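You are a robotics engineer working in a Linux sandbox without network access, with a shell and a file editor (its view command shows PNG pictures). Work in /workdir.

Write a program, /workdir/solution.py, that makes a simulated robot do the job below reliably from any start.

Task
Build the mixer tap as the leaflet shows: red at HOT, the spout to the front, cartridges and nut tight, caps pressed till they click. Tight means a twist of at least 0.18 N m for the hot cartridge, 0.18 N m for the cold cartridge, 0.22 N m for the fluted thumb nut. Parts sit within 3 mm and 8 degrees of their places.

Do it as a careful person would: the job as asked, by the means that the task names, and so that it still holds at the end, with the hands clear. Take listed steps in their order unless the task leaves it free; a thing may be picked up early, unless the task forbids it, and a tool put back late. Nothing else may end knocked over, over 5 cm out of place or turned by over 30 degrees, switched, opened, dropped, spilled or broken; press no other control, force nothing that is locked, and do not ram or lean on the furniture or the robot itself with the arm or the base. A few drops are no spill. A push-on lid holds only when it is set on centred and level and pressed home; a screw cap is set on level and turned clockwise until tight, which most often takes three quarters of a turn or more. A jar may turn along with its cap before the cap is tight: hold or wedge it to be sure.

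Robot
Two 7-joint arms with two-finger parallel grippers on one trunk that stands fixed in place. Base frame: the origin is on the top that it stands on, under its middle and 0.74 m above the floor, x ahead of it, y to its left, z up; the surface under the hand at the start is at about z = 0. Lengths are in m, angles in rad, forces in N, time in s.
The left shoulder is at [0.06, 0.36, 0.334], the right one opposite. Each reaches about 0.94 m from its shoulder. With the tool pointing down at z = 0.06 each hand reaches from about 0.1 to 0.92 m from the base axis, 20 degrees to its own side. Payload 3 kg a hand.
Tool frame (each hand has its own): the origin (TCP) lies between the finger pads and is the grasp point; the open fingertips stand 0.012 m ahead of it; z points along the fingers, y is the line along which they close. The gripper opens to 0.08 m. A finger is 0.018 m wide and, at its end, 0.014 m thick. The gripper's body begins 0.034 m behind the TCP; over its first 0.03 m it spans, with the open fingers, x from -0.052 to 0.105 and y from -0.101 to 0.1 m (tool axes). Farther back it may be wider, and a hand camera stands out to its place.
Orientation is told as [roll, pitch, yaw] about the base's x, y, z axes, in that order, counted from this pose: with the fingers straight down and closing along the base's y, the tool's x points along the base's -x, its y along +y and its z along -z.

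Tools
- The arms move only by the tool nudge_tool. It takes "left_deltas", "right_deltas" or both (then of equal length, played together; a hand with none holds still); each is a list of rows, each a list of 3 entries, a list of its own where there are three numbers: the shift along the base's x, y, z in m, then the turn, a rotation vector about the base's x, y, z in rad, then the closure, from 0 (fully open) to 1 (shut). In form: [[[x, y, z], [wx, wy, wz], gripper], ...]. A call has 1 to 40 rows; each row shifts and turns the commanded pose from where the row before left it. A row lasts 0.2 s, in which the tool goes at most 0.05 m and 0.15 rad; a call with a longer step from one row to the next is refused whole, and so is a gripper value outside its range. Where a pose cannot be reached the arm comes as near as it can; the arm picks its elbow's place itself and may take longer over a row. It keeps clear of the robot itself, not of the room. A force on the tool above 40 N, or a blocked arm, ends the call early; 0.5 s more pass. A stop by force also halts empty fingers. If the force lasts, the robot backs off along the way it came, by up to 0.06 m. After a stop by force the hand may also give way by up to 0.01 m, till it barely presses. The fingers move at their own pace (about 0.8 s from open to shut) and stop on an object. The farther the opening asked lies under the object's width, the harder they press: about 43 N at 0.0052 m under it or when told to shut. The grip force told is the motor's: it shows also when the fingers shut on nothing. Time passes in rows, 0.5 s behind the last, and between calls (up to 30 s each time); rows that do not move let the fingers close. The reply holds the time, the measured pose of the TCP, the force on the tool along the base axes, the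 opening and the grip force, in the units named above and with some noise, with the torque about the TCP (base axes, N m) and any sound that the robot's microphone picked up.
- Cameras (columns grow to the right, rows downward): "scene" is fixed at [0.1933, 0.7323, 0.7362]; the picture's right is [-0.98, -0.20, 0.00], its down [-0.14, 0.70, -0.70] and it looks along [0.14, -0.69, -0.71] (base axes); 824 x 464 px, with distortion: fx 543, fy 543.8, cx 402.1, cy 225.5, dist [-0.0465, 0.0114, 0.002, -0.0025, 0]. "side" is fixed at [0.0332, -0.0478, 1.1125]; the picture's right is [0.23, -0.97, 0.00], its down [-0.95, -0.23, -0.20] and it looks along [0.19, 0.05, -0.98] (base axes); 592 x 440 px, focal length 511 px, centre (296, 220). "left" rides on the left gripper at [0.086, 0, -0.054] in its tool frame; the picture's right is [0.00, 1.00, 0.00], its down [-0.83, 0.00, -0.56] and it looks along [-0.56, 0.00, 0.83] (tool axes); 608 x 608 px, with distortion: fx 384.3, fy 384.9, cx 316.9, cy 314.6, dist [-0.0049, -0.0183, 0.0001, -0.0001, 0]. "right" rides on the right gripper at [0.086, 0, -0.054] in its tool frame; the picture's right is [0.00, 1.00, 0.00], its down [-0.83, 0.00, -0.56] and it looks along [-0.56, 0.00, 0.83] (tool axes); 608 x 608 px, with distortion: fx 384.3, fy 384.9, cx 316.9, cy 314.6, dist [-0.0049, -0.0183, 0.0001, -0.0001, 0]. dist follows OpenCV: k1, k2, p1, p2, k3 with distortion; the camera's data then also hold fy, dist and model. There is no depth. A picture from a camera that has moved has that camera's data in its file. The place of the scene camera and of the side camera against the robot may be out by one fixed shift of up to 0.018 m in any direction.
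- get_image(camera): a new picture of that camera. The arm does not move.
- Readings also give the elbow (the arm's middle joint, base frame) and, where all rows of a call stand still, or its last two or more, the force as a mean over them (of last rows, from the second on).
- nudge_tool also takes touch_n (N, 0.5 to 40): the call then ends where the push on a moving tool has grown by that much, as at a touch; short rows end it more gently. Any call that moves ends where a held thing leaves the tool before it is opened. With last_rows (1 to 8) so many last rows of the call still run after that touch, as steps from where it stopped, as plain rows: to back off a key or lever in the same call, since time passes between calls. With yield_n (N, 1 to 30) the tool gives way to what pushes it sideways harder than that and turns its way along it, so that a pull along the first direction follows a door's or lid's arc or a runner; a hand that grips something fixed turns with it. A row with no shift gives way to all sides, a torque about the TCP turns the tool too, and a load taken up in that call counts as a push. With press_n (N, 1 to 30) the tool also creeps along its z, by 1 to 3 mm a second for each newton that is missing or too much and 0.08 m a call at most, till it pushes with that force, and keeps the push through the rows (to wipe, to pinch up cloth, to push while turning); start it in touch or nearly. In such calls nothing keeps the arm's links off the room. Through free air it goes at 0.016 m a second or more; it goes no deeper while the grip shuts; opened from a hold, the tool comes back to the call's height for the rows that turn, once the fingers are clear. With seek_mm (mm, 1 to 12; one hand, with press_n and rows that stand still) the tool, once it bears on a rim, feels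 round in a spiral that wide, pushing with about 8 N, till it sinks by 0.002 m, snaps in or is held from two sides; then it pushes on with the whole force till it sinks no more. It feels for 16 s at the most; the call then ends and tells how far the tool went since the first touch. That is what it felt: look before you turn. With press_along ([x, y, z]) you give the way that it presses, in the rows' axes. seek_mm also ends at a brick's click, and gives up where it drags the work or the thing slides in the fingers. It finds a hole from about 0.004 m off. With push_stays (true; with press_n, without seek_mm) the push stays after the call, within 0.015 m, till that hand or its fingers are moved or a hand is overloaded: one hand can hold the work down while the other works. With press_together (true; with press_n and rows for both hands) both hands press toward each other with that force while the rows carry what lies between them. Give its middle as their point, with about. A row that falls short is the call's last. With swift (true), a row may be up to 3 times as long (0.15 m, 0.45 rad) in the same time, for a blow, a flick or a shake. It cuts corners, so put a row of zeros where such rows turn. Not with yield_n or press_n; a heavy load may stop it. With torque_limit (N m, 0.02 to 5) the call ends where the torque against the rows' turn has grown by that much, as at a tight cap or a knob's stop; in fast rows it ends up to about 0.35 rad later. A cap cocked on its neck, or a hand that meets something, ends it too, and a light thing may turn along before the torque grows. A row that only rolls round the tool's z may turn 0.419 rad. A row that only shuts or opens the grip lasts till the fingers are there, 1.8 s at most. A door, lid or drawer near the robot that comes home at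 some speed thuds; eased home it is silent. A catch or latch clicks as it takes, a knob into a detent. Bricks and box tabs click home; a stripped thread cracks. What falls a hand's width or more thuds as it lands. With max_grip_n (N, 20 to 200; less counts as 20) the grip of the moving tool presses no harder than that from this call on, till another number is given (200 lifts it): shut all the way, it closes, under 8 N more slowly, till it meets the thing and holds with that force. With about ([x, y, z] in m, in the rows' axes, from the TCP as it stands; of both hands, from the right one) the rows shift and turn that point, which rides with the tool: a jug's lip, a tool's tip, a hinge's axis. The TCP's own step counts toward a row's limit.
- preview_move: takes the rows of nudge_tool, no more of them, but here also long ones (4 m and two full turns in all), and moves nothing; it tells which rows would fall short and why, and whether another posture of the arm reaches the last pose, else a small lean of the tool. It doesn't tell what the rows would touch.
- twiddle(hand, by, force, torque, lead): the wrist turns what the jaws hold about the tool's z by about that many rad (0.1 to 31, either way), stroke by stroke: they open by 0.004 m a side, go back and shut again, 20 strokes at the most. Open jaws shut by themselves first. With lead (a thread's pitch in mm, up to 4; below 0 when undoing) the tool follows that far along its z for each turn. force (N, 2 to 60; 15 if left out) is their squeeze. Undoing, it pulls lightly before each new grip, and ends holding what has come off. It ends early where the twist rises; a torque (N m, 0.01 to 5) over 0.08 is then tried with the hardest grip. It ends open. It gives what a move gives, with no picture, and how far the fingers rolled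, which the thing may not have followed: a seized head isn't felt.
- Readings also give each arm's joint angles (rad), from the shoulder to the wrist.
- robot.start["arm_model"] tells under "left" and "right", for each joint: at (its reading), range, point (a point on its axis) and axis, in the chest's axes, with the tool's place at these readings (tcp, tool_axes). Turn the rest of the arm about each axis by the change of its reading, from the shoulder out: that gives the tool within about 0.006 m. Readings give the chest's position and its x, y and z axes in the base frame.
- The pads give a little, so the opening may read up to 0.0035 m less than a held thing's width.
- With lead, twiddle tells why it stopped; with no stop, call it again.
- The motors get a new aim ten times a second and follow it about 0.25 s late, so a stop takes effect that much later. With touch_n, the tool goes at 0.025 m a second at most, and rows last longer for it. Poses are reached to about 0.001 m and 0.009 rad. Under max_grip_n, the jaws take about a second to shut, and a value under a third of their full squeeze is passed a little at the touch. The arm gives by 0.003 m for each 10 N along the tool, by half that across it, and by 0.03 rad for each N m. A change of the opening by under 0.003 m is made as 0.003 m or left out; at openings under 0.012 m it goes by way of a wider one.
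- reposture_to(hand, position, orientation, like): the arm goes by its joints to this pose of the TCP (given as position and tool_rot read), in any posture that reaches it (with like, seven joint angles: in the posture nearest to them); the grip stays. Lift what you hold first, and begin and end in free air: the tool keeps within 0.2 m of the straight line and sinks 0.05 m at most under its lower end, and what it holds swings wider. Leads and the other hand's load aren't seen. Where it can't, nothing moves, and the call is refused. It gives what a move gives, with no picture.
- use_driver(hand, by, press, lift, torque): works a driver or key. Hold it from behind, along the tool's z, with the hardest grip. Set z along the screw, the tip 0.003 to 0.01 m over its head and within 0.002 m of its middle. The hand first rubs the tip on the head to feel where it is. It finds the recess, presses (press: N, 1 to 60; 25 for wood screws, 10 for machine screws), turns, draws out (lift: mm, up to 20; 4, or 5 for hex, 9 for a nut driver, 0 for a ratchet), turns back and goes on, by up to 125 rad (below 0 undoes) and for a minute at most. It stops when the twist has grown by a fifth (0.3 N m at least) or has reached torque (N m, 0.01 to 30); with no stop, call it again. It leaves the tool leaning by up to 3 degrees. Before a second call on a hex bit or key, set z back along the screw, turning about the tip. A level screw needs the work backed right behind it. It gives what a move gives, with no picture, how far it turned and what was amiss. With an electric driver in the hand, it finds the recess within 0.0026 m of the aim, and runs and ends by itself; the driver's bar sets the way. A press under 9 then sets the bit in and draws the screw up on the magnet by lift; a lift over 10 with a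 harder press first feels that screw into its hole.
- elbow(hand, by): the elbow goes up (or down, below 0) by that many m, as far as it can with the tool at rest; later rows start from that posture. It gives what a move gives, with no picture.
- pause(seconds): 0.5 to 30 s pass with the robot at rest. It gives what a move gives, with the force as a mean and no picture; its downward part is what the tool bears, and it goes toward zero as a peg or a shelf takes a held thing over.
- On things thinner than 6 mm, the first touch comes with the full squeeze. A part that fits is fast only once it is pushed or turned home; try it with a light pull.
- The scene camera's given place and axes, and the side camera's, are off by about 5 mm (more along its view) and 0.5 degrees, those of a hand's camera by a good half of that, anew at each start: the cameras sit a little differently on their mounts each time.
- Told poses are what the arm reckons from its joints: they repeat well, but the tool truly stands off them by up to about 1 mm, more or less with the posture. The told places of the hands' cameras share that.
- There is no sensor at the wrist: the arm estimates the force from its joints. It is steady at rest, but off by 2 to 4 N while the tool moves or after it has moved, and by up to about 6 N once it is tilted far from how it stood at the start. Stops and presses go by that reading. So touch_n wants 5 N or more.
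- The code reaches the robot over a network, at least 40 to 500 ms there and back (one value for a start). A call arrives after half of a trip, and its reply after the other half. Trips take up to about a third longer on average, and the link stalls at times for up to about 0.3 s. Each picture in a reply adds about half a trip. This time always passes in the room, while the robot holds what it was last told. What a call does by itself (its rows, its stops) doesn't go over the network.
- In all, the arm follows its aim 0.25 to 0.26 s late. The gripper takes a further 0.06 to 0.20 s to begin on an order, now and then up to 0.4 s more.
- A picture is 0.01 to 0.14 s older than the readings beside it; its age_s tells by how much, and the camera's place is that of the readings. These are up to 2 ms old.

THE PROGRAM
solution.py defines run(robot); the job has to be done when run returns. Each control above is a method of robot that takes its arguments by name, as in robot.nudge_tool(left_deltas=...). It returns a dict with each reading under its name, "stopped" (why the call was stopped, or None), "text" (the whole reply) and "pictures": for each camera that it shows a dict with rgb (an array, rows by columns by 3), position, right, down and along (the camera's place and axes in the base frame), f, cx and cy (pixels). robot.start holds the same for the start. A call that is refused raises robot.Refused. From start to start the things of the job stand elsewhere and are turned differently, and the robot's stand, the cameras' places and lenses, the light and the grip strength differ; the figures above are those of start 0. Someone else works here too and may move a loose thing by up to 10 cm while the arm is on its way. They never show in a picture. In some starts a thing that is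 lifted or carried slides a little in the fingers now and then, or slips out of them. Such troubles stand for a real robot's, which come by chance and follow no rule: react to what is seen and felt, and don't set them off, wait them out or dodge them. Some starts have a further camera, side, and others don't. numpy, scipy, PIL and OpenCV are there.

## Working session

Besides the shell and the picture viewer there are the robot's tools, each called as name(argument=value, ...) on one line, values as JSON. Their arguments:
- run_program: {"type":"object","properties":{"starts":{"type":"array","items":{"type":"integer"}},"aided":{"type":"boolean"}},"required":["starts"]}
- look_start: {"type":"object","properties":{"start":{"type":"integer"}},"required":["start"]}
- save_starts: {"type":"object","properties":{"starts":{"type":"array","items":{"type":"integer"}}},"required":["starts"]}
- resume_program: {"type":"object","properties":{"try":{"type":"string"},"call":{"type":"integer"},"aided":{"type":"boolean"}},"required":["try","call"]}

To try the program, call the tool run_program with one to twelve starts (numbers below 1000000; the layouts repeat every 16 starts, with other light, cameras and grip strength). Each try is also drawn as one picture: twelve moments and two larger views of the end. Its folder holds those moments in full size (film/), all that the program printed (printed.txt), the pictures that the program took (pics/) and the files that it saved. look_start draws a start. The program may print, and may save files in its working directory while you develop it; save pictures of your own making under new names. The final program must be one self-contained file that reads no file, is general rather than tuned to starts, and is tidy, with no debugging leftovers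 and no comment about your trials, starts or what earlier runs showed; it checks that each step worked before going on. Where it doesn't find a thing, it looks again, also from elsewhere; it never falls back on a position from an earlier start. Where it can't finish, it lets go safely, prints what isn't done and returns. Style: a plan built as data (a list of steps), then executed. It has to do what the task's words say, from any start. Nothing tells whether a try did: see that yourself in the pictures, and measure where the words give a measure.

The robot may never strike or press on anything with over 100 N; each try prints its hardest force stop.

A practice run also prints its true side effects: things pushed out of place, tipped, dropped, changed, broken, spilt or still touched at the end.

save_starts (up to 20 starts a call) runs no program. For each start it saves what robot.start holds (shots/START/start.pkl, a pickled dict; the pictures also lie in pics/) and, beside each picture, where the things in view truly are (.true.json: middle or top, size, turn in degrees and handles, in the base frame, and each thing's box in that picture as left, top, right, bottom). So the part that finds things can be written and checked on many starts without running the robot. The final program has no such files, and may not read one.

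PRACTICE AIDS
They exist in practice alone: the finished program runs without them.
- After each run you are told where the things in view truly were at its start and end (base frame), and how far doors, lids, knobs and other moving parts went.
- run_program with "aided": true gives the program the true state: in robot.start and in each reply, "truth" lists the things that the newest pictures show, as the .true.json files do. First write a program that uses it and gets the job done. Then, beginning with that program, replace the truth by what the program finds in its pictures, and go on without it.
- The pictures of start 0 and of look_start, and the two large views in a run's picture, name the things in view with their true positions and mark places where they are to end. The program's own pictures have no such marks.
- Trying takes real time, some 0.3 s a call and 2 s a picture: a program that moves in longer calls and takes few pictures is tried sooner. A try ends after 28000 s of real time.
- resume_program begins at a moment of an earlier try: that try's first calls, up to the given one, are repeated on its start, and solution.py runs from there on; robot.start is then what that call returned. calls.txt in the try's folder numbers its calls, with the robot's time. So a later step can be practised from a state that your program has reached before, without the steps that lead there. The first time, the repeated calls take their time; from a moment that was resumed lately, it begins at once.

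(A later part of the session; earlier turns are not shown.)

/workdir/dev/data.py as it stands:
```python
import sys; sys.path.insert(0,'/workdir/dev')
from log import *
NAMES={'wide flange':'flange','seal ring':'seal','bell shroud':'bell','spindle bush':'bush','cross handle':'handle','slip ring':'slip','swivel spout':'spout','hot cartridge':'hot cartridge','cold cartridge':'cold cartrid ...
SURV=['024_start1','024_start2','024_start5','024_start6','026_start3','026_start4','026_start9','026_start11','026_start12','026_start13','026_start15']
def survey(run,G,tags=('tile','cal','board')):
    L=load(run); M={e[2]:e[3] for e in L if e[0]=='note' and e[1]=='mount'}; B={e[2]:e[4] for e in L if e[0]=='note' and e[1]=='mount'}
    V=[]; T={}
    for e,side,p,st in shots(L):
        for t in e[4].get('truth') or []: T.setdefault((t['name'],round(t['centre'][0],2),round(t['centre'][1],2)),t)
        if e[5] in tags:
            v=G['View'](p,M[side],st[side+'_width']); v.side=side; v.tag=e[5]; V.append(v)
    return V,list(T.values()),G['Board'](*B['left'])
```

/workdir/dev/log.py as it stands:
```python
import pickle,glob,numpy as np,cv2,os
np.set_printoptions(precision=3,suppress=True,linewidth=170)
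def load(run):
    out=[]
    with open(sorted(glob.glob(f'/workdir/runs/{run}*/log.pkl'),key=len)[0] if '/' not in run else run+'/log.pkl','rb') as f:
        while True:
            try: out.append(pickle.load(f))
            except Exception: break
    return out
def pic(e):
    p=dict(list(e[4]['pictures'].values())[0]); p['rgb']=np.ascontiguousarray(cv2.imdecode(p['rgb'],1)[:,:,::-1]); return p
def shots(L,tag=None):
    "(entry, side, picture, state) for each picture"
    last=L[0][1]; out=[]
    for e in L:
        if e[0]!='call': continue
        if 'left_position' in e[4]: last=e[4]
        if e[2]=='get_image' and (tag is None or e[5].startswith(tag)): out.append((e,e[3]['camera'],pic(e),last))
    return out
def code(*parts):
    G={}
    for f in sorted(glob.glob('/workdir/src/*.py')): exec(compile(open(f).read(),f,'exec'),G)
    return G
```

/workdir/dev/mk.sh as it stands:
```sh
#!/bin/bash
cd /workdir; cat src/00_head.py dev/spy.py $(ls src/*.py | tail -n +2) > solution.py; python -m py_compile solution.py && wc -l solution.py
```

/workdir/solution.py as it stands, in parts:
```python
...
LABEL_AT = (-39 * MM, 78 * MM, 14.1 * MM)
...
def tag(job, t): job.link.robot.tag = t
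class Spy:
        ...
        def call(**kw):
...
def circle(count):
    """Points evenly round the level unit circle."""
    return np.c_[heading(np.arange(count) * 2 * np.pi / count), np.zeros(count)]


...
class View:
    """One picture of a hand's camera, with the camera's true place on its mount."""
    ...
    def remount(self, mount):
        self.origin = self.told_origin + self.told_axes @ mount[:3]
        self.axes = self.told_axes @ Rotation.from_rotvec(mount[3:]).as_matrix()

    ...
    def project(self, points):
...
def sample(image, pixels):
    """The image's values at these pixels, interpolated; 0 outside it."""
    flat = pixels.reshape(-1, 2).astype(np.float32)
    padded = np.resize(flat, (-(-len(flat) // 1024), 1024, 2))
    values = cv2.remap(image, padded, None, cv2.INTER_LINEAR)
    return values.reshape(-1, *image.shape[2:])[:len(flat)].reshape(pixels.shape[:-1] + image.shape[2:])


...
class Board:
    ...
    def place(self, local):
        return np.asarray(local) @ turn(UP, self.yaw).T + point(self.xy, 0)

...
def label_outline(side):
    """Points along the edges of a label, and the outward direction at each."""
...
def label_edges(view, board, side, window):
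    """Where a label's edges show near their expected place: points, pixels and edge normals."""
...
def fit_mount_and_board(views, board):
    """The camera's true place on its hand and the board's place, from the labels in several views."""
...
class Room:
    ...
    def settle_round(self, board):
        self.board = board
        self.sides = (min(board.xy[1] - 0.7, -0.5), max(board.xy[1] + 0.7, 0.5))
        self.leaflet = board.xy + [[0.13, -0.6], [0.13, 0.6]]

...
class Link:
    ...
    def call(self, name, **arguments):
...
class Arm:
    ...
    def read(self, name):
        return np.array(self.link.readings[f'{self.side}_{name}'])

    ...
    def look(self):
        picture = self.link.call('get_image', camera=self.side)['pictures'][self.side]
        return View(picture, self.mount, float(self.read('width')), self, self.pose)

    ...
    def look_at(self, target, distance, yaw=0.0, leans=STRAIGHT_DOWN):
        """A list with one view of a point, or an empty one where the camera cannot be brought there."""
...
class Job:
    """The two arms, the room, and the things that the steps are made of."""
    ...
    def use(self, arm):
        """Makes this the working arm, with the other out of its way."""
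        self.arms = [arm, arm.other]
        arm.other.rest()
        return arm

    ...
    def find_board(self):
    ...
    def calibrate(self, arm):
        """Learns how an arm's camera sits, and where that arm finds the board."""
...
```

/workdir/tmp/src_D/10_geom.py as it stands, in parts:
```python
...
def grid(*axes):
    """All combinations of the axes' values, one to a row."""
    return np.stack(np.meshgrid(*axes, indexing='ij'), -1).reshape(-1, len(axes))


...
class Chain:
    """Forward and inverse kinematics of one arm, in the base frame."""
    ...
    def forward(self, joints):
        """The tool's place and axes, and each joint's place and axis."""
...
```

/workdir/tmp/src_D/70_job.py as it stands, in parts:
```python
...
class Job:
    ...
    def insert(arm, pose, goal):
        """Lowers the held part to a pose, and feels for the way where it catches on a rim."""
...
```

View /workdir/tmp/seals.png

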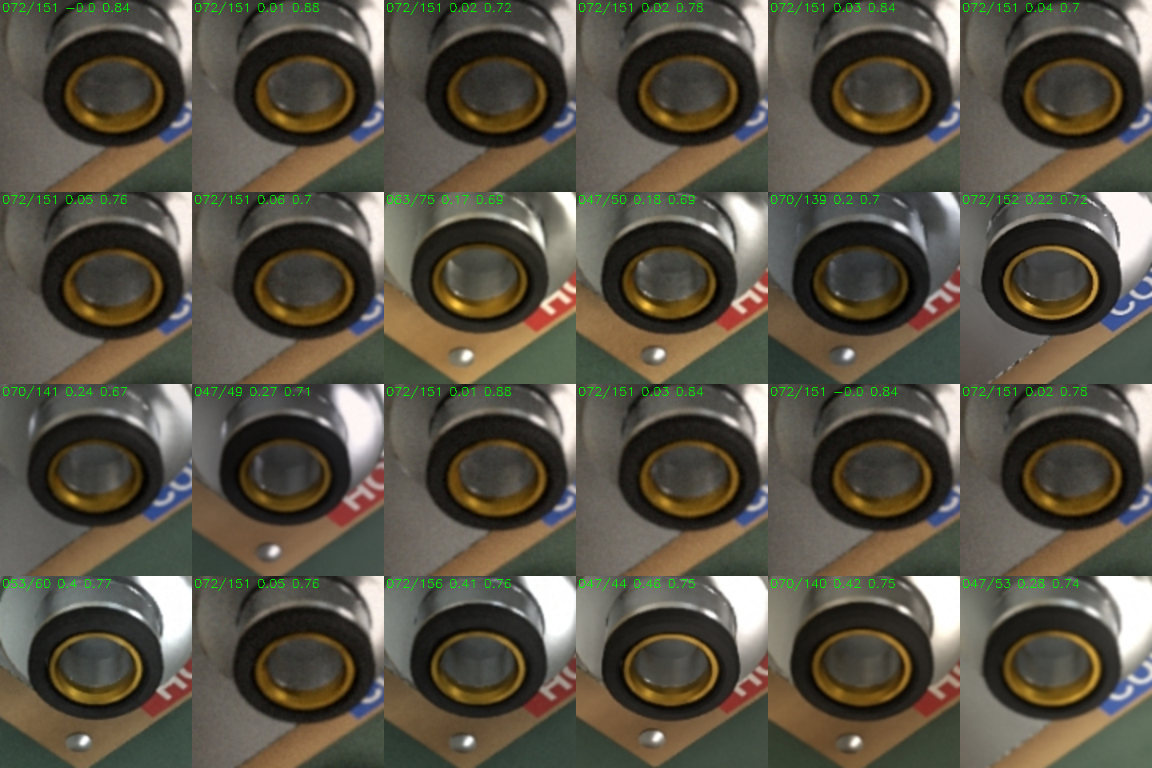

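```bash
cd /workdir && sed -n '/^class Board/,$p' src/20_view.py; cat > tmp/q53.py <<'EOF'
import sys,glob,os,pickle; sys.path.insert(0,'/workdir/dev'); sys.path.insert(0,'/workdir')
from data import *
from multiprocessing import Pool
def one(run):
    L=load(run); out=[]; n={'left':0,'right':0}
    for e in L[1:]:
        if e[0]=='call' and e[2]=='get_image' and e[5]=='cal': n[e[3]['camera']]+=1
        if e[0]=='note' and e[1]=='mount':
            xy=np.array(e[4][0])*1000; err=(xy-20+25)%50-25
            out.append((round(float(np.hypot(*err)),1),run,e[2],n[e[2]],err.round(1).tolist(),round(np.degrees(e[4][1]),2),(e[3]*1000).round(1).tolist()))
    return out
runs=[os.path.basename(d) for d in sorted(glob.glob('/workdir/runs/0[4567]*')) if os.path.exists(d+'/log.pkl') and int(os.path.basename(d)[:3])>=47]
with Pool(6) as P: R=sum(P.map(one,runs),[])
print(len(R), np.std([r[-1] for r in R],0).round(1), np.bincount([r[3] for r in R]))
for r in sorted(R)[-8:]+[r for r in R if '151' in r[1]]: print(*r)
EOF
OMP_NUM_THREADS=1 python tmp/q53.py
```

```text
class Board:
    xy: np.ndarray
    yaw: float

    def place(self, local):
        return np.asarray(local) @ turn(UP, self.yaw).T + point(self.xy, 0)

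    def seat(self, name):
        return self.place(point(SEATS[name], 0))[:2]

    def posts(self):
        """The wood and the plate in strips, and the steps of the seats."""
        posts = [post(self.place([x0, y0, 0]), radius, top, self.place([x1, y1, 0]))
                 for x0, y0, x1, y1, radius, top in np.multiply(BOARD_STRIPS, MM)]
        return posts + [post(self.seat(seat), radius * MM, top * MM)
                        for seat, steps in SEAT_PROFILES.items() for radius, top in steps]


def spot_board(view, near):
    """The board by its red and its blue label, or None."""
    area = Area(near, 0.45, 1.5 * MM)
    tones, _ = area.lay_out(view, LABEL_AT[2])
    redder_than_wood = red(tones) - np.clip(golden(tones), 0, None)
    reds, blues = (cv2.blur(np.clip(tint, 0, None), (7, 7)) for tint in (redder_than_wood, blue(tones)))
    along = LABEL_AT[1] + np.linspace(-0.75, 0.75, 9)[:, None] * LABEL_HALF[1]
    best, board = 0.06, None
    for _, hot in area.peaks(cv2.blur(reds, (17, 17)), 0.03, 10):
        for _, cold in area.peaks(cv2.blur(blues, (17, 17)), 0.03, 6):
            if abs(norm(hot - cold) - 2 * LABEL_AT[1]) < 0.025:
                way, middle = (hot - cold) / norm(hot - cold), (hot + cold) / 2
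                score = min(np.sort(area.value_at(reds, middle + along * way))[2] / 2,
                            np.sort(area.value_at(blues, middle - along * way))[2])
                if score > best:
                    yaw = bearing(way) - np.pi / 2
                    best, board = score, Board(middle - LABEL_AT[0] * heading(yaw), yaw)
    return board


def label_outline(side):
    """Points along the edges of a label, and the outward direction at each."""
    points, outward = [], []
    for across, count in ((0, 14), (1, 6)):
        for sign in (-1, 1):
            edge = np.zeros((count, 3))
            edge[:, across] = sign
            outward.append(edge.copy())
            edge[:, 1 - across] = np.linspace(-0.8, 0.8, count)
            points.append(edge * [*LABEL_HALF, 0] + np.multiply(LABEL_AT, [1, side, 1]))
    return np.vstack(points), np.vstack(outward)


def label_edges(view, board, side, window):
    """Where a label's edges show near their expected place: points, pixels and edge normals."""
    points, outward = label_outline(side)
    pixels = view.project(board.place(points))
    ahead = view.project(board.place(points + 0.1 * MM * np.cross(UP, outward))) - pixels
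    normals = ahead[:, ::-1] * [-1, 1] / (norm(ahead, axis=1)[:, None] + 1e-9)
    normals *= np.sign(np.sum(normals * (view.project(board.place(points + MM * outward)) - pixels), 1))[:, None]
    steps = span(window + 1, 0.25)
    tones = sample(view.tones, pixels[:, None] + normals[:, None] * steps[:, None])
    tint = tones[..., 0] - tones[..., 1] if side > 0 else tones[..., 2] - tones[..., 0]
    fall = tint[:, :-8] - tint[:, 8:]
    near_peak = abs(np.arange(fall.shape[1]) - fall.argmax(1)[:, None]) < 8
    weights = np.clip(fall - 0.6 * fall.max(1)[:, None], 0, None) * near_peak
    offsets = weights @ steps[4:-4] / (weights.sum(1) + 1e-9)
    good = (fall.max(1) > 0.07) & (abs(offsets) < window - 0.3) & view.sees(board.place(points))
    good &= good.mean() > 0.6
    return points[good], (pixels + normals * offsets[:, None])[good], normals[good]


def fit_mount_and_board(views, board):
    """The camera's true place on its hand and the board's place, from the labels in several views."""
    usual = np.array([5 * MM] * 3 + [0.006] * 3)
    state = np.r_[np.zeros(6), board.xy, board.yaw]

    def misfit(trial):
        misses = [trial[:6] / usual]
        for view, points, pixels, normals in edges:
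            view.remount(trial[:6])
            misses.append(np.sum((view.project(Board(trial[6:8], trial[8]).place(points)) - pixels) * normals, 1))
        return np.concatenate(misses)

    for window in (14, 14, 10, 6, 4, 2.5, 2):
        for view in views:
            view.remount(state[:6])
        edges = [(view, *label_edges(view, Board(state[6:8], state[8]), side, window))
                 for view in views for side in (1, -1)]
        fit = least_squares(misfit, state, loss='soft_l1', f_scale=max(0.3, window / 8), x_scale=MM)
        state = fit.x
    fewest = min(sum(len(points) for _, points, _, _ in edges[side::2]) for side in (0, 1))
    if fewest < 60 or len(fit.fun) < 200 or np.median(abs(fit.fun)) > 0.5:
        raise Trouble('the labels on the board do not show clearly')
    for view in views:
        view.remount(state[:6])
    return state[:6], Board(state[6:8], state[8])


140 [1.9 1.8 3.1 3.3 3.5 4.2] [  0   0   0   0   0   0 140]
1.7 053_start58 left 6 [-1.1, -1.3] 0.0 [-0.1, -0.3, 1.1, 3.8, -0.1, -2.4]
1.7 070_start144 left 6 [-1.7, -0.4] -0.13 [-1.7, -0.1, 2.5, -1.9, 4.6, -0.1]
1.7 072_start153 left 6 [-1.6, 0.5] 0.21 [-0.3, 0.6, 1.3, 0.3, 7.4, -6.2]
1.8 070_start141 right 6 [-1.8, -0.1] 0.1 [2.3, 0.5, 1.2, 1.0, 1.3, 0.2]
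1.9 053_start58 right 6 [-1.7, -0.8] 0.02 [-2.0, 3.4, -3.2, 3.1, 1.8, 1.7]
1.9 072_start157 left 6 [-1.8, -0.6] -0.03 [0.2, -1.7, -0.5, -0.5, 1.7, 0.3]
1.9 072_start157 right 6 [-1.7, -0.7] 0.02 [1.3, -0.8, -3.3, -1.9, -3.5, -4.3]
2.0 070_start143 right 6 [-2.0, 0.3] -0.21 [2.3, -4.7, -3.5, -2.7, -0.9, 6.5]
1.3 072_start151 right 6 [-0.9, -0.9] -0.2 [3.6, 1.2, 3.0, -3.2, 0.4, 3.4]
0.8 072_start151 left 6 [-0.3, 0.7] 0.82 [4.9, -1.1, 4.9, -0.7, -20.2, -22.2]
```

```bash
cd /workdir && cat > tmp/q54.py <<'EOF'
import sys,glob,os,pickle; sys.path.insert(0,'/workdir/dev'); sys.path.insert(0,'/workdir')
from data import *
import solution as S, cv2
from multiprocessing import Pool
def one(run):
    L=load(run); out={}; order=[e for e in L[1:] if e[0]=='note' and e[1]=='mount']
    for e,side,p,st in shots(L):
        if e[5]=='cal':
            q=dict(p); q['rgb']=cv2.imencode('.jpg',p['rgb'],[cv2.IMWRITE_JPEG_QUALITY,99,cv2.IMWRITE_JPEG_SAMPLING_FACTOR,cv2.IMWRITE_JPEG_SAMPLING_FACTOR_444])[1]
            out.setdefault(side,[]).append((q,st[side+'_width']))
    return [(run,e[2],out[e[2]][-6:],order[0][4],e[3],e[4]) for e in order[:2]]
runs=[os.path.basename(d) for d in sorted(glob.glob('/workdir/runs/0[4567]*')) if os.path.exists(d+'/log.pkl') and int(os.path.basename(d)[:3]) in (40,41,47,53,60,63,70,72)]
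with Pool(6) as P: R=sum(P.map(one,runs),[])
pickle.dump(R,open('tmp/cal.pkl','wb')); print(len(R))
EOF
OMP_NUM_THREADS=1 python tmp/q54.py; cat > tmp/q55.py <<'EOF'
import sys,pickle,numpy as np,cv2; sys.path.insert(0,'/workdir')
import solution as S
R=[r for r in pickle.load(open('tmp/cal.pkl','rb')) if r[0]=='072_start151' and r[1]=='left'][0]
V=[S.View({**p,'rgb':cv2.imdecode(p['rgb'],1)},np.zeros(6),w) for p,w in R[2]]
b=S.Board(*R[3]); m,b2=S.fit_mount_and_board(V,b); print((m*1000).round(1),b2)
ims=[]
for mount,board,win in ((np.zeros(6),b,14),(m,b2,6)):
  for side in (1,-1):
    row=[]
    for v in V:
        v.remount(mount); pts,px,n=S.label_edges(v,board,side,win)
        res=np.sum((v.project(board.place(pts))-px)*n,1)
        print(len(pts), np.round(np.median(abs(res)),1) if len(pts) else '-', end=' | ')
        o=v.project(board.place(S.label_outline(side)[0])); c=o.mean(0)
        A=np.array([[1.6,0,80-1.6*c[0]],[0,1.6,80-1.6*c[1]]]); im=cv2.warpAffine(v.rgb[:,:,::-1].copy(),A,(160,160))
        for q in o: cv2.circle(im,tuple((A@np.r_[q,1]).round().astype(int)),0,(0,255,0),-1)
        for q in px: cv2.circle(im,tuple((A@np.r_[q,1]).round().astype(int)),1,(0,255,255),-1)
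        row.append(im)
    print(); ims.append(np.hstack(row))
cv2.imwrite('tmp/cal.png',np.vstack(ims))
EOF
python tmp/q55.py
```

```text
156
[  3.4   0.6   4.5   4.3 -13.8 -17.9] Board(xy=array([ 0.36995956, -0.02911462]), yaw=np.float64(0.008926037058196074))
38 3.0 | 38 4.0 | 40 4.0 | 39 1.9 | 39 3.4 | 40 3.0 | 
40 2.3 | 37 4.0 | 40 2.3 | 39 1.1 | 40 2.3 | 40 1.8 | 
39 0.3 | 38 3.9 | 39 0.2 | 37 0.5 | 33 0.6 | 40 1.4 | 
40 0.2 | 32 3.1 | 40 0.3 | 35 0.7 | 40 0.7 | 40 0.4 | 
```

View /workdir/tmp/cal.png

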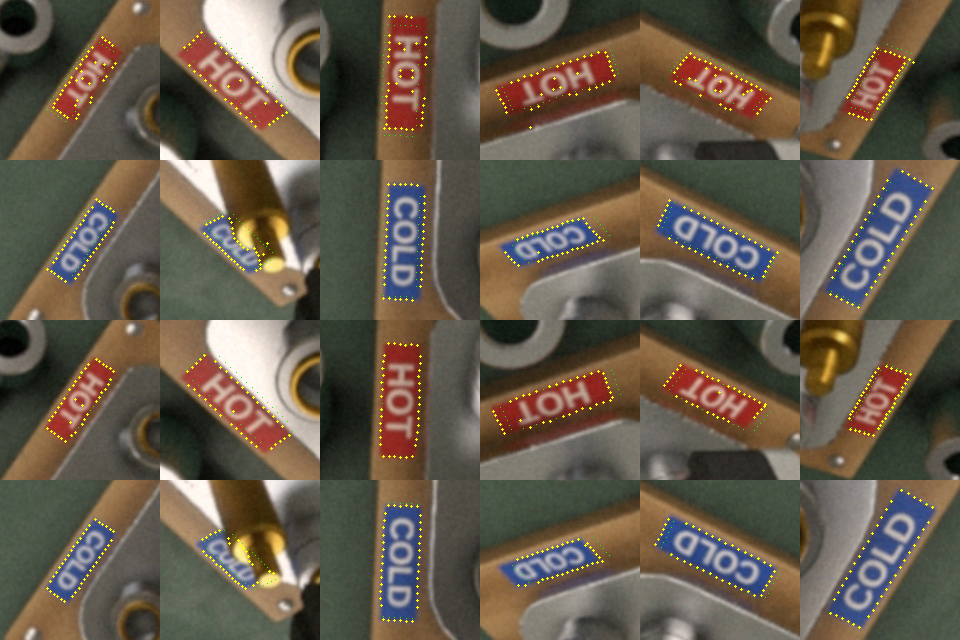

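```bash
cd /workdir && cat > tmp/q56.py <<'EOF'
import sys,pickle,numpy as np,cv2; sys.path.insert(0,'/workdir'); sys.path.insert(0,'/workdir/dev')
import solution as S
from data import *
R=[r for r in pickle.load(open('tmp/cal.pkl','rb')) if r[0]=='072_start151' and r[1]=='left'][0]
V=[S.View({**p,'rgb':cv2.imdecode(p['rgb'],1)},np.zeros(6),w) for p,w in R[2]]
b=S.Board(*R[3])
for k in range(6):
    try: m,b2=S.fit_mount_and_board(V[:k]+V[k+1:],b)
    except Exception as e: print(k,e); continue
    out=[]
    for v in V:
        v.remount(m); res=[]
        for side in (1,-1):
            pts,px,n=S.label_edges(v,b2,side,12); res+=list(np.sum((v.project(b2.place(pts))-px)*n,1))
        out.append(round(float(np.median(np.abs(res))),1))
    print(k,(m*1000).round(1),(b2.xy*1000).round(1),round(np.degrees(b2.yaw),2),out)
L=load('072_start151')
for e in L[1:]:
    if e[0]=='call' and e[5]=='cal' and 'left' in (e[3].get('hand'),e[3].get('camera')) :
        r=e[4]
        if e[2]=='get_image': p=r['pictures']['left']; print('  img',e[1],p.get('age_s'),np.round(p['position'],4),np.round(p['right'],4), r.get('time_s'))
        else: print(e[1],e[2],r['time_s'],np.round(e[3]['position'],4),np.round(e[3]['orientation'],3),r['left_position'],r['left_tool_rot'])
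EOF
python tmp/q56.py
```

```text
0 [ -4.1  -2.9   5.6  -6.6  22.6 -28.3] [370.1 -29. ] 1.53 [3.9, 0.4, 0.8, 0.3, 3.0, 0.3]
1 [  3.5  -1.7   4.7  -7.3 -14.8 -13.4] [370.4 -31. ] 0.2 [0.6, 5.5, 0.3, 0.6, 0.4, 1.0]
2 [ 11.6  -2.    5.8  -2.8 -41.5  -7.3] [368.8 -30.7] -0.43 [1.0, 0.9, 5.0, 0.6, 0.2, 1.1]
3 [  8.3   0.4   5.5   3.8 -34.4 -39.2] [368.7 -29.2] 1.81 [0.2, 0.7, 0.2, 3.8, 0.6, 2.9]
4 [  5.3  -2.2   5.8  -2.5 -19.6 -30.8] [369.8 -28.7] 1.33 [0.4, 1.0, 0.2, 0.5, 3.3, 1.0]
5 [  2.2  -0.9   5.7   4.7 -13.8 -26.5] [368.2 -28. ] 1.06 [0.2, 0.4, 0.2, 0.5, 0.4, 6.2]
26 reposture_to 44.3 [ 0.354 -0.065  0.241] [ 0.     0.6   -0.966] [0.3534, -0.0653, 0.2412] [-0.002, 0.599, -0.971]
  img 27 0.052 [ 0.331 -0.032  0.335] [ 0.825  0.565 -0.002] None
28 reposture_to 47.7 [0.363 0.056 0.159] [ 0.     0.    -2.301] [0.3625, 0.0558, 0.159] [0.005, 0.004, -2.302]
  img 29 0.027 [0.42  0.12  0.214] [ 0.744 -0.668  0.004] None
30 reposture_to 50.8 [ 0.332 -0.132  0.161] [ 0.     0.6   -1.532] [0.3316, -0.1316, 0.1609] [-0.002, 0.599, -1.531]
  img 31 0.022 [ 0.331 -0.091  0.255] [ 0.999  0.039 -0.002] None
32 reposture_to 54.1 [0.285 0.048 0.159] [ 0.     0.    -0.386] [0.2847, 0.0481, 0.1587] [0.002, -0.005, -0.389]
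  img 33 0.047 [0.205 0.081 0.213] [0.382 0.924 0.001] None
34 reposture_to 56.5 [ 0.313 -0.09   0.165] [0.    0.2   0.478] [0.3129, -0.0895, 0.1652] [0.002, 0.204, 0.483]
  img 35 0.047 [ 0.248 -0.123  0.236] [-0.461  0.887 -0.001] None
36 reposture_to 63.9 [ 0.352 -0.075  0.159] [0.    0.    2.034] [0.3526, -0.0744, 0.1585] [0.002, 0.002, 2.034]
  img 37 0.026 [ 0.391 -0.151  0.213] [-0.895 -0.445  0.003] None
```

```bash
cd /workdir && cat > tmp/q57.py <<'EOF'
import sys,pickle,numpy as np,cv2; sys.path.insert(0,'/workdir')
import solution as S
from multiprocessing import Pool
ALL=pickle.load(open('tmp/cal.pkl','rb'))
def one(i):
    R=ALL[i]
    V=[S.View({**p,'rgb':cv2.imdecode(p['rgb'],1)},R[4],w) for p,w in R[2]]; b2=S.Board(*R[5]); out=[]
    for v in V:
        res=[]
        for side in (1,-1):
            pts,px,n=S.label_edges(v,b2,side,8); res+=list(np.sum((v.project(b2.place(pts))-px)*n,1))
        out.append(round(float(np.median(np.abs(res))),1) if res else 0)
    C=[l.split() for l in open(f'runs/{R[0]}/calls.txt')]; C=[(float(c[1]),c[3]) for c in C if len(c)>3 and c[0].isdigit()]
    lat=np.median([b[0]-a[0] for a,b in zip(C,C[1:]) if b[1]=='get_image'])
    p=R[2][0][0]
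    return (round(float(np.mean(out)),2),R[0],R[1],out,round(float(lat),2),round(float(np.mean([p['age_s'] for p,_ in R[2]])),3),round(float(p['f'])),np.round(p.get('dist',[0]),3).tolist(),p.get('model'),V[0].rgb.shape[:2])
with Pool(6) as P: O=sorted(P.map(one,range(len(ALL))))
print(np.percentile([o[0] for o in O],[10,50,90]))
for o in O[:3]+O[-10:]: print(*o)
print(sorted((o[4],o[0]) for o in O)[:24])
EOF
OMP_NUM_THREADS=1 python tmp/q57.py
```

```text
[0.15 0.22 0.3 ]
0.1 041_start1 left [0.1, 0.1, 0.1, 0.1, 0.1, 0.1] 0.2 0.026 384 [-0.005, -0.018, 0.0, -0.0, 0.0] radial (608, 608)
0.13 041_start9 left [0.1, 0.1, 0.1, 0.1, 0.2, 0.2] 0.4 0.08 384 [-0.005, -0.018, 0.0, -0.0, 0.0] radial (608, 608)
0.15 040_start24 left [0.1, 0.2, 0.1, 0.2, 0.2, 0.1] 0.4 0.042 384 [-0.005, -0.018, 0.0, -0.0, 0.0] radial (608, 608)
0.32 040_start22 right [0.2, 0.3, 0.1, 0.4, 0.2, 0.7] 0.1 0.112 384 [-0.005, -0.018, 0.0, -0.0, 0.0] radial (608, 608)
0.32 070_start143 right [0.2, 0.2, 0.2, 0.3, 0.4, 0.6] 0.3 0.04 384 [-0.005, -0.018, 0.0, -0.0, 0.0] radial (608, 608)
0.33 072_start159 right [0.2, 0.2, 0.2, 0.1, 0.7, 0.6] 0.1 0.035 384 [-0.005, -0.018, 0.0, -0.0, 0.0] radial (608, 608)
0.37 040_start31 right [0.6, 0.3, 0.3, 0.2, 0.3, 0.5] 0.1 0.039 384 [-0.005, -0.018, 0.0, -0.0, 0.0] radial (608, 608)
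0.37 053_start59 right [0.1, 0.3, 0.3, 0.2, 0.3, 1.0] 0.1 0.036 384 [-0.005, -0.018, 0.0, -0.0, 0.0] radial (608, 608)
0.38 041_start22 left [0.3, 0.7, 0.2, 0.3, 0.6, 0.2] 0.1 0.111 384 [-0.005, -0.018, 0.0, -0.0, 0.0] radial (608, 608)
0.38 053_start58 left [0.6, 0.7, 0.2, 0.3, 0.3, 0.2] 0.3 0.095 384 [-0.005, -0.018, 0.0, -0.0, 0.0] radial (608, 608)
0.47 040_start22 left [0.4, 0.9, 0.3, 0.4, 0.6, 0.2] 0.1 0.123 384 [-0.005, -0.018, 0.0, -0.0, 0.0] radial (608, 608)
0.47 041_start14 right [0.3, 0.5, 0.4, 0.3, 0.3, 1.0] 0.2 0.032 384 [-0.005, -0.018, 0.0, -0.0, 0.0] radial (608, 608)
1.02 072_start151 left [0.2, 2.5, 0.3, 0.6, 1.4, 1.1] 0.3 0.037 384 [-0.005, -0.018, 0.0, -0.0, 0.0] radial (608, 608)
[(0.0, 0.2), (0.0, 0.23), (0.1, 0.15), (0.1, 0.15), (0.1, 0.15), (0.1, 0.15), (0.1, 0.15), (0.1, 0.17), (0.1, 0.17), (0.1, 0.17), (0.1, 0.18), (0.1, 0.18), (0.1, 0.18), (0.1, 0.18), (0.1, 0.2), (0.1, 0.2), (0.1, 0.2), (0.1, 0.2), (0.1, 0.2), (0.1, 0.22), (0.1, 0.22), (0.1, 0.22), (0.1, 0.22), (0.1, 0.22)]
```

```bash
cd /workdir && cat > tmp/q58.py <<'EOF'
import sys,pickle,numpy as np,cv2; sys.path.insert(0,'/workdir')
import solution as S
from scipy.optimize import least_squares
np.set_printoptions(suppress=True,linewidth=200)
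ALL=pickle.load(open('tmp/cal.pkl','rb'))
for run in ('072_start151','070_start135'):
    R=[r for r in ALL if r[0]==run and r[1]=='left'][0]
    V=[S.View({**p,'rgb':cv2.imdecode(p['rgb'],1)},np.zeros(6),w) for p,w in R[2]]
    b=S.Board(np.array([0.37,-0.03]),0.0); obs=[]
    for i,v in enumerate(V):
        for side in (1,-1):
            pts,px,n=S.label_edges(v,b,side,14); r=np.sum((px-v.project(b.place(pts)))*n,1)
            f=least_squares(lambda d:n@d-r,np.zeros(2),loss='soft_l1',f_scale=0.3)
            c=np.multiply(S.LABEL_AT,[1,side,1])[None]; at=v.project(b.place(c))[0]
            obs.append((v,c,at+f.x))
            print(i,side,at.round(0),f.x.round(1),np.median(abs(f.fun)).round(2),end='   ')
        print()
    def mis(t):
        o=[t[:6]/0.01]
        for v,c,px in obs: v.remount(t[:6]); o.append(v.project(S.Board(t[6:8],t[8]).place(c))[0]-px)
        return np.concatenate(o)
    f=least_squares(mis,np.r_[np.zeros(6),b.xy,0],x_scale=0.001); print((f.x*1000).round(1),f.fun[6:].round(1))
EOF
python tmp/q58.py
```

```text
0 1 [372. 236.] [ 2.9 -0.7] 0.41   0 -1 [266. 390.] [0.5 1.2] 0.25   
1 1 [285. 283.] [-4.6  2.8] 0.25   1 -1 [428. 416.] [-3.6  4.4] 0.52   
2 1 [327.  93.] [ 2.6 -3.1] 0.44   2 -1 [317. 341.] [0.6 2.2] 0.35   
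3 1 [346. 305.] [-4.3  1.6] 0.44   3 -1 [138. 376.] [-8.3  0.8] 0.45   
4 1 [483. 397.] [0.1 2.8] 0.48   4 -1 [277. 298.] [-3.3 -1. ] 0.43   
5 1 [268. 395.] [-3.3  2.5] 0.41   5 -1 [381. 205.] [ 0.5 -0.2] 0.18   
[  1.2  -2.5   5.1  -6.6  -0.1 -17.6 369.9 -29.9   8.7] [-3.   0.5 -3.7  0.1  1.7 -1.2  2.7 -0.2 -1.7 -0.4 -2.2  0.4  2.3 -0.6  2.5 -1.2  0.   1.8 -0.2  2.1  0.5 -0.9  0.2 -0.3]
0 1 [371. 238.] [-2.3 -0.2] 0.2   0 -1 [264. 392.] [-2.3  0.7] 0.19   
1 1 [288. 284.] [-3.8  2.9] 0.23   1 -1 [430. 418.] [-2.9  2.1] 0.59   
2 1 [328.  94.] [-3.5 -0.1] 0.24   2 -1 [318. 343.] [-3.1  1.5] 0.19   
3 1 [344. 307.] [-2.1  0.4] 0.33   3 -1 [136. 376.] [-3.2  0.9] 0.26   
4 1 [480. 394.] [-0.2  0.6] 0.3   4 -1 [275. 296.] [-1.5  0.6] 0.18   
5 1 [267. 393.] [-1.3  2.4] 0.44   5 -1 [381. 203.] [-0.7  2.6] 0.11   
[  0.8  -1.6   1.2  -2.2   1.9  -0.5 369.1 -29.7   1.6] [-0.1  0.1 -0.2 -0.   0.  -0.4  0.3 -0.1 -0.   0.1 -0.2 -0.  -0.  -0.  -0.1 -0.1 -0.   0.3  0.1  0.2  0.4 -0.  -0.1  0. ]
```

```bash
cd /workdir && cat > dev/exp_cal.py <<'EOF'
def run(robot):
    robot = Spy(robot); job = Job(robot)
    job.room.settle_round(job.find_board())
    job.calibrate(job.use(job.arms[0]))
    arm = job.use(next(a for a in job.arms if a.side == 'left')); board = job.room.board
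    b = Board(np.array([0.37, -0.03]), 0.0)
    def off(v):
        out = []
        for side in (1, -1):
            pts, px, n = label_edges(v, b, side, 14); r = np.sum((px - v.project(b.place(pts))) * n, 1)
            out.append(least_squares(lambda d: n @ d - r, np.zeros(2), loss='soft_l1', f_scale=0.3).x.round(1).tolist() if len(r) else None)
        return out
    P = list(enumerate([(0, 0.32, 0, (0.6, 0.45, 0.75, 0.3)), (0.05, 0.24, -1.4, (0, 0.15, 0.3)),
                (-0.06, 0.24, -0.5, (0.6, 0.45, 0.75, 0.3)), (0.06, 0.24, 0.5, (0, 0.15, 0.3, 0.5)),
                (-0.05, 0.24, 1.5, (0.2, 0, 0.4)), (0, 0.24, 2.7, (0, 0.2))]))
    tag(job, 'exp')
    for i, (along, distance, yaw, leans) in P + P[-2::-1]:
        for v in arm.look_at(board.place([LABEL_AT[0], along, LABEL_AT[2]]), distance, yaw, leans):
            job.link.call('pause', seconds=2)
            print(i, off(v), off(arm.look()), arm.read('joint angles').round(2))
EOF
bash dev/mk.sh && cat dev/exp_cal.py >> solution.py; python -c "import solution"
```

```text
2679 solution.py
```

run_program(starts=[151], aided=true)

```text
start 151: the program ran to its end; ended at 107 s after 61 calls; force stops 0; side effects: none; picture: runs/073_start151/film.png
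truly, at the start (base frame, m): wide flange middle [0.604, 0.268, 0.005], turned -113.0 degrees; seal ring middle [0.332, 0.317, 0.027], turned -101.0 degrees; bell shroud middle [0.474, 0.06, 0.022], turned 34.0 degrees; spindle bush middle [0.281, 0.388, 0.006], turned 38.0 degrees; cross handle middle [0.472, 0.183, 0.007], turned 170.0 degrees; slip ring middle [0.31, 0.211, 0.027], turned -101.0 degrees; seal ring middle [0.334, -0.294, 0.027], turned -83.0 degrees; bell shroud middle [0.459, -0.181, 0.022], turned 135.0 degrees; spindle bush middle [0.213, -0.186, 0.006], turned 87.0 degrees; cross handle middle [0.44, -0.296, 0.007], turned -113.0 degrees; slip ring middle [0.347, -0.401, 0.027], turned -83.0 degrees; swivel spout middle [0.281, -0.001, 0.023], turned -4.0 degrees; hot cartridge middle [0.321, 0.264, 0.034], turned -101.0 degrees; index cap middle [0.41, 0.291, 0.006], turned -101.0 degrees; cold cartridge middle [0.34, -0.348, 0.034], turned -83.0 degrees; index cap middle [0.534, -0.369, 0.006], turned -113.0 degrees
truly, at the end (base frame, m): wide flange middle [0.604, 0.268, 0.005], turned -113.0 degrees; seal ring middle [0.332, 0.317, 0.027], turned -101.0 degrees; bell shroud middle [0.474, 0.06, 0.022], turned 34.0 degrees; spindle bush middle [0.281, 0.388, 0.006], turned 38.0 degrees; cross handle middle [0.472, 0.183, 0.007], turned 170.0 degrees; slip ring middle [0.31, 0.211, 0.027], turned -101.0 degrees; wide flange middle [0.152, -0.026, 0.005], turned 122.0 degrees; seal ring middle [0.334, -0.294, 0.027], turned -83.0 degrees; bell shroud middle [0.459, -0.181, 0.022], turned 135.0 degrees; spindle bush middle [0.213, -0.186, 0.006], turned 87.0 degrees; cross handle middle [0.44, -0.296, 0.007], turned -113.0 degrees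; slip ring middle [0.347, -0.401, 0.027], turned -83.0 degrees; swivel spout middle [0.281, -0.001, 0.023], turned -4.0 degrees; hot cartridge middle [0.321, 0.264, 0.034], turned -101.0 degrees; index cap middle [0.41, 0.291, 0.006], turned -101.0 degrees; cold cartridge middle [0.34, -0.348, 0.034], turned -83.0 degrees
0 [[2.7, -0.7], [0.5, 1.3]] [[2.5, -0.5], [0.5, 1.4]] [ 0.98  0.37 -0.02  1.77  0.    1.6  -0.  ]
1 [[-4.5, 2.5], [-3.5, 4.1]] [[-4.6, 2.5], [-3.6, 4.0]] [ 0.67 -0.03  0.12  2.63  0.    0.54 -1.52]
2 [[2.0, -3.1], [0.2, 2.1]] [[2.0, -3.1], [0.1, 2.2]] [ 1.11  0.58  0.04  1.66 -0.24  1.48 -0.29]
3 [[-4.0, 1.8], [-7.9, 0.9]] [[-4.1, 1.7], [-8.1, 0.9]] [ 0.99 -0.15 -0.04  2.77 -0.02  0.52  0.58]
4 [[0.3, 2.9], [-3.0, -0.9]] [[0.3, 2.8], [-3.0, -0.9]] [1.01 0.18 0.01 2.32 0.31 0.69 1.25]
5 [[-3.5, 2.5], [0.2, -0.1]] [[-3.5, 2.6], [0.3, -0.1]] [ 0.85  0.2   0.13  2.31 -0.04  0.63 -3.24]
4 [[-0.0, 3.0], [-3.4, -0.8]] [[0.3, 2.9], [-3.2, -0.8]] [ 1.02  0.18 -0.    2.32  0.32  0.68  1.24]
3 [[-3.9, 1.5], [-7.6, 0.5]] [[-3.9, 1.5], [-7.6, 0.6]] [ 0.96 -0.15 -0.02  2.78 -0.    0.51  0.56]
2 [[2.5, -3.4], [0.5, 1.8]] [[2.5, -3.3], [0.6, 1.7]] [ 1.09  0.58  0.06  1.66 -0.24  1.47 -0.28]
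1 [[-4.3, 2.7], [-3.4, 4.2]] [[-4.3, 2.9], [-3.4, 4.3]] [ 0.68 -0.03  0.11  2.63  0.    0.54 -1.52]
0 [[2.7, -0.7], [0.5, 1.2]] [[2.7, -0.7], [0.4, 1.2]] [ 0.99  0.37 -0.02  1.77  0.    1.6  -0.01]
```

```bash
cd /workdir && grep -n "def forward" -A16 src/10_geom.py | cut -d- -f2-; cat > tmp/q59.py <<'EOF'
import sys,pickle,numpy as np,cv2; sys.path.insert(0,'/workdir'); sys.path.insert(0,'/workdir/dev')
import solution as S
from data import *
from scipy.optimize import least_squares
from scipy.spatial.transform import Rotation as Ro
np.set_printoptions(suppress=True,linewidth=200)
L=load('072_start151'); st0=L[0][1]
ch=S.Chain(st0['arm_model']['left'],np.array(st0['chest position']),st0['chest axes'])
b=S.Board(np.array([0.37,-0.03]),0.0); obs=[]; test=[]
for e,side,p,st in shots(L):
    if side!='left': continue
    v=S.View(p,np.zeros(6),st['left_width']); v.q=np.array(st['left_joint angles']); v.o0,v.a0=v.told_origin.copy(),v.told_axes.copy()
    if e[5]=='cal':
        for s in (1,-1):
            pts,px,n=S.label_edges(v,b,s,14); r=np.sum((px-v.project(b.place(pts)))*n,1)
            f=least_squares(lambda d:n@d-r,np.zeros(2),loss='soft_l1',f_scale=0.3)
            c=np.multiply(S.LABEL_AT,[1,s,1])[None]; obs.append((v,c,v.project(b.place(c))[0]+f.x))
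    if e[1]==185: tv=v
def setq(v,m,dq):
    p0,A0,_,_=ch.forward(v.q); p1,A1,_,_=ch.forward(v.q+dq); R=A1@A0.T
    v.told_origin=p1+R@(v.o0-p0); v.told_axes=R@v.a0; v.remount(m); return p1-p0,Ro.from_matrix(R).as_rotvec()
def ring(v):
    best=(-9,None); rings=np.multiply.outer([10,13],S.circle(24))
    for d in S.grid(np.arange(-6,6,.25),np.arange(-6,6,.25),[0]):
        t=S.sample(v.tones,v.project(np.array([.37,-.108,.046])+S.MM*(rings+4.2*S.UP+d))); g=t[...,0]-t[...,2]
        s=g[0].mean()-t[1,:,0].mean()
        if s>best[0]: best=(s,d[:2])
    return best[1]
for sq,spx in ((1e-6,0.2),(1e-6,2),(0.001,0.2),(0.003,0.2),(0.01,0.2)):
    def mis(t):
        o=[t[:6]/[.002,.002,.003,.004,.004,.004],t[9:]/sq]
        for v,c,px in obs: setq(v,t[:6],t[9:]); o.append((v.project(S.Board(t[6:8],t[8]).place(c))[0]-px)/spx)
        return np.concatenate(o)
    f=least_squares(mis,np.r_[np.zeros(6),b.xy,0,np.zeros(7)],x_scale=0.001); t=f.x
    d=setq(tv,t[:6],t[9:])
    print(sq,spx,(t*1000).round(1),'rms',(f.fun[13:].std()*spx).round(2),'tcp err',(d[0]*1000).round(1),(d[1]*1000).round(1),'ring seen off truth',ring(tv))
EOF
python tmp/q59.py
```

```text
110:    def forward(self, joints):
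        """The tool's place and axes, and each joint's place and axis."""
        rotation = np.eye(3)
        place = self.points[0] + np.zeros(joints.shape[:-1] + (3,))
        places, axes = [], []
        for i, following in enumerate([*self.points[1:], self.tcp]):
            rotation = rotation @ turn(self.axes[i], joints[..., i] - self.at[i])
            places.append(place)
            axes.append(rotation @ self.axes[i])
            place = place + rotation @ (following - self.points[i])
        return place, rotation @ self.tool, np.stack(places, -2), np.stack(axes, -2)

    def inverse(self, pose, samples=160):
        """The postures that reach a pose, found by sweeping the last joint."""
        a, (_, shoulder, _, elbow, _, wrist, flange) = self.axes, self.points
        d7 = np.linspace(self.low[6], self.high[6], samples) - self.at[6]
        r7 = pose.axes @ self.tool.T
1e-06 0.2 [  1.2  -2.8   5.1  -7.6  -0.  -19.9 369.9 -29.8  10.9  -0.    0.    0.   -0.    0.   -0.    0. ] rms 1.64 tcp err [-0. -0. -0.] [-0.  0.  0.] ring seen off truth [ 0.75 -1.75]
1e-06 2 [  1.   -0.9   4.3  -0.3   0.7  -4.  369.9 -30.3  -3.8   0.    0.    0.   -0.    0.   -0.    0. ] rms 1.88 tcp err [-0. -0. -0.] [-0.  0.  0.] ring seen off truth [ 0.25 -0.5 ]
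0.001 0.2 [  1.6  -0.5   3.4   0.7  -1.1   0.5 367.2 -31.3  -1.2   0.    1.2   1.    1.3  11.4  -1.7  -0.1] rms 0.36 tcp err [-1.1 -0.  -1. ] [-2.8  5.7  8.8] ring seen off truth [-1.   -1.25]
0.003 0.2 [  1.6   0.    3.    2.3  -0.8   0.5 368.4 -29.9   3.9  -0.    1.7  -3.1   1.9  13.7  -2.2  -0.7] rms 0.28 tcp err [ 0.7  1.5 -1.4] [-2.1  5.5 13.9] ring seen off truth [0.75 0.5 ]
0.01 0.2 [  1.5   0.3   2.7   2.8  -0.4  -0.4 369.2 -29.3   6.4   0.    2.9  -5.2   1.2  14.4  -2.1  -1.9] rms 0.28 tcp err [ 1.8  2.2 -1.8] [-1.4  5.4 15.1] ring seen off truth [1.75 1.  ]
```

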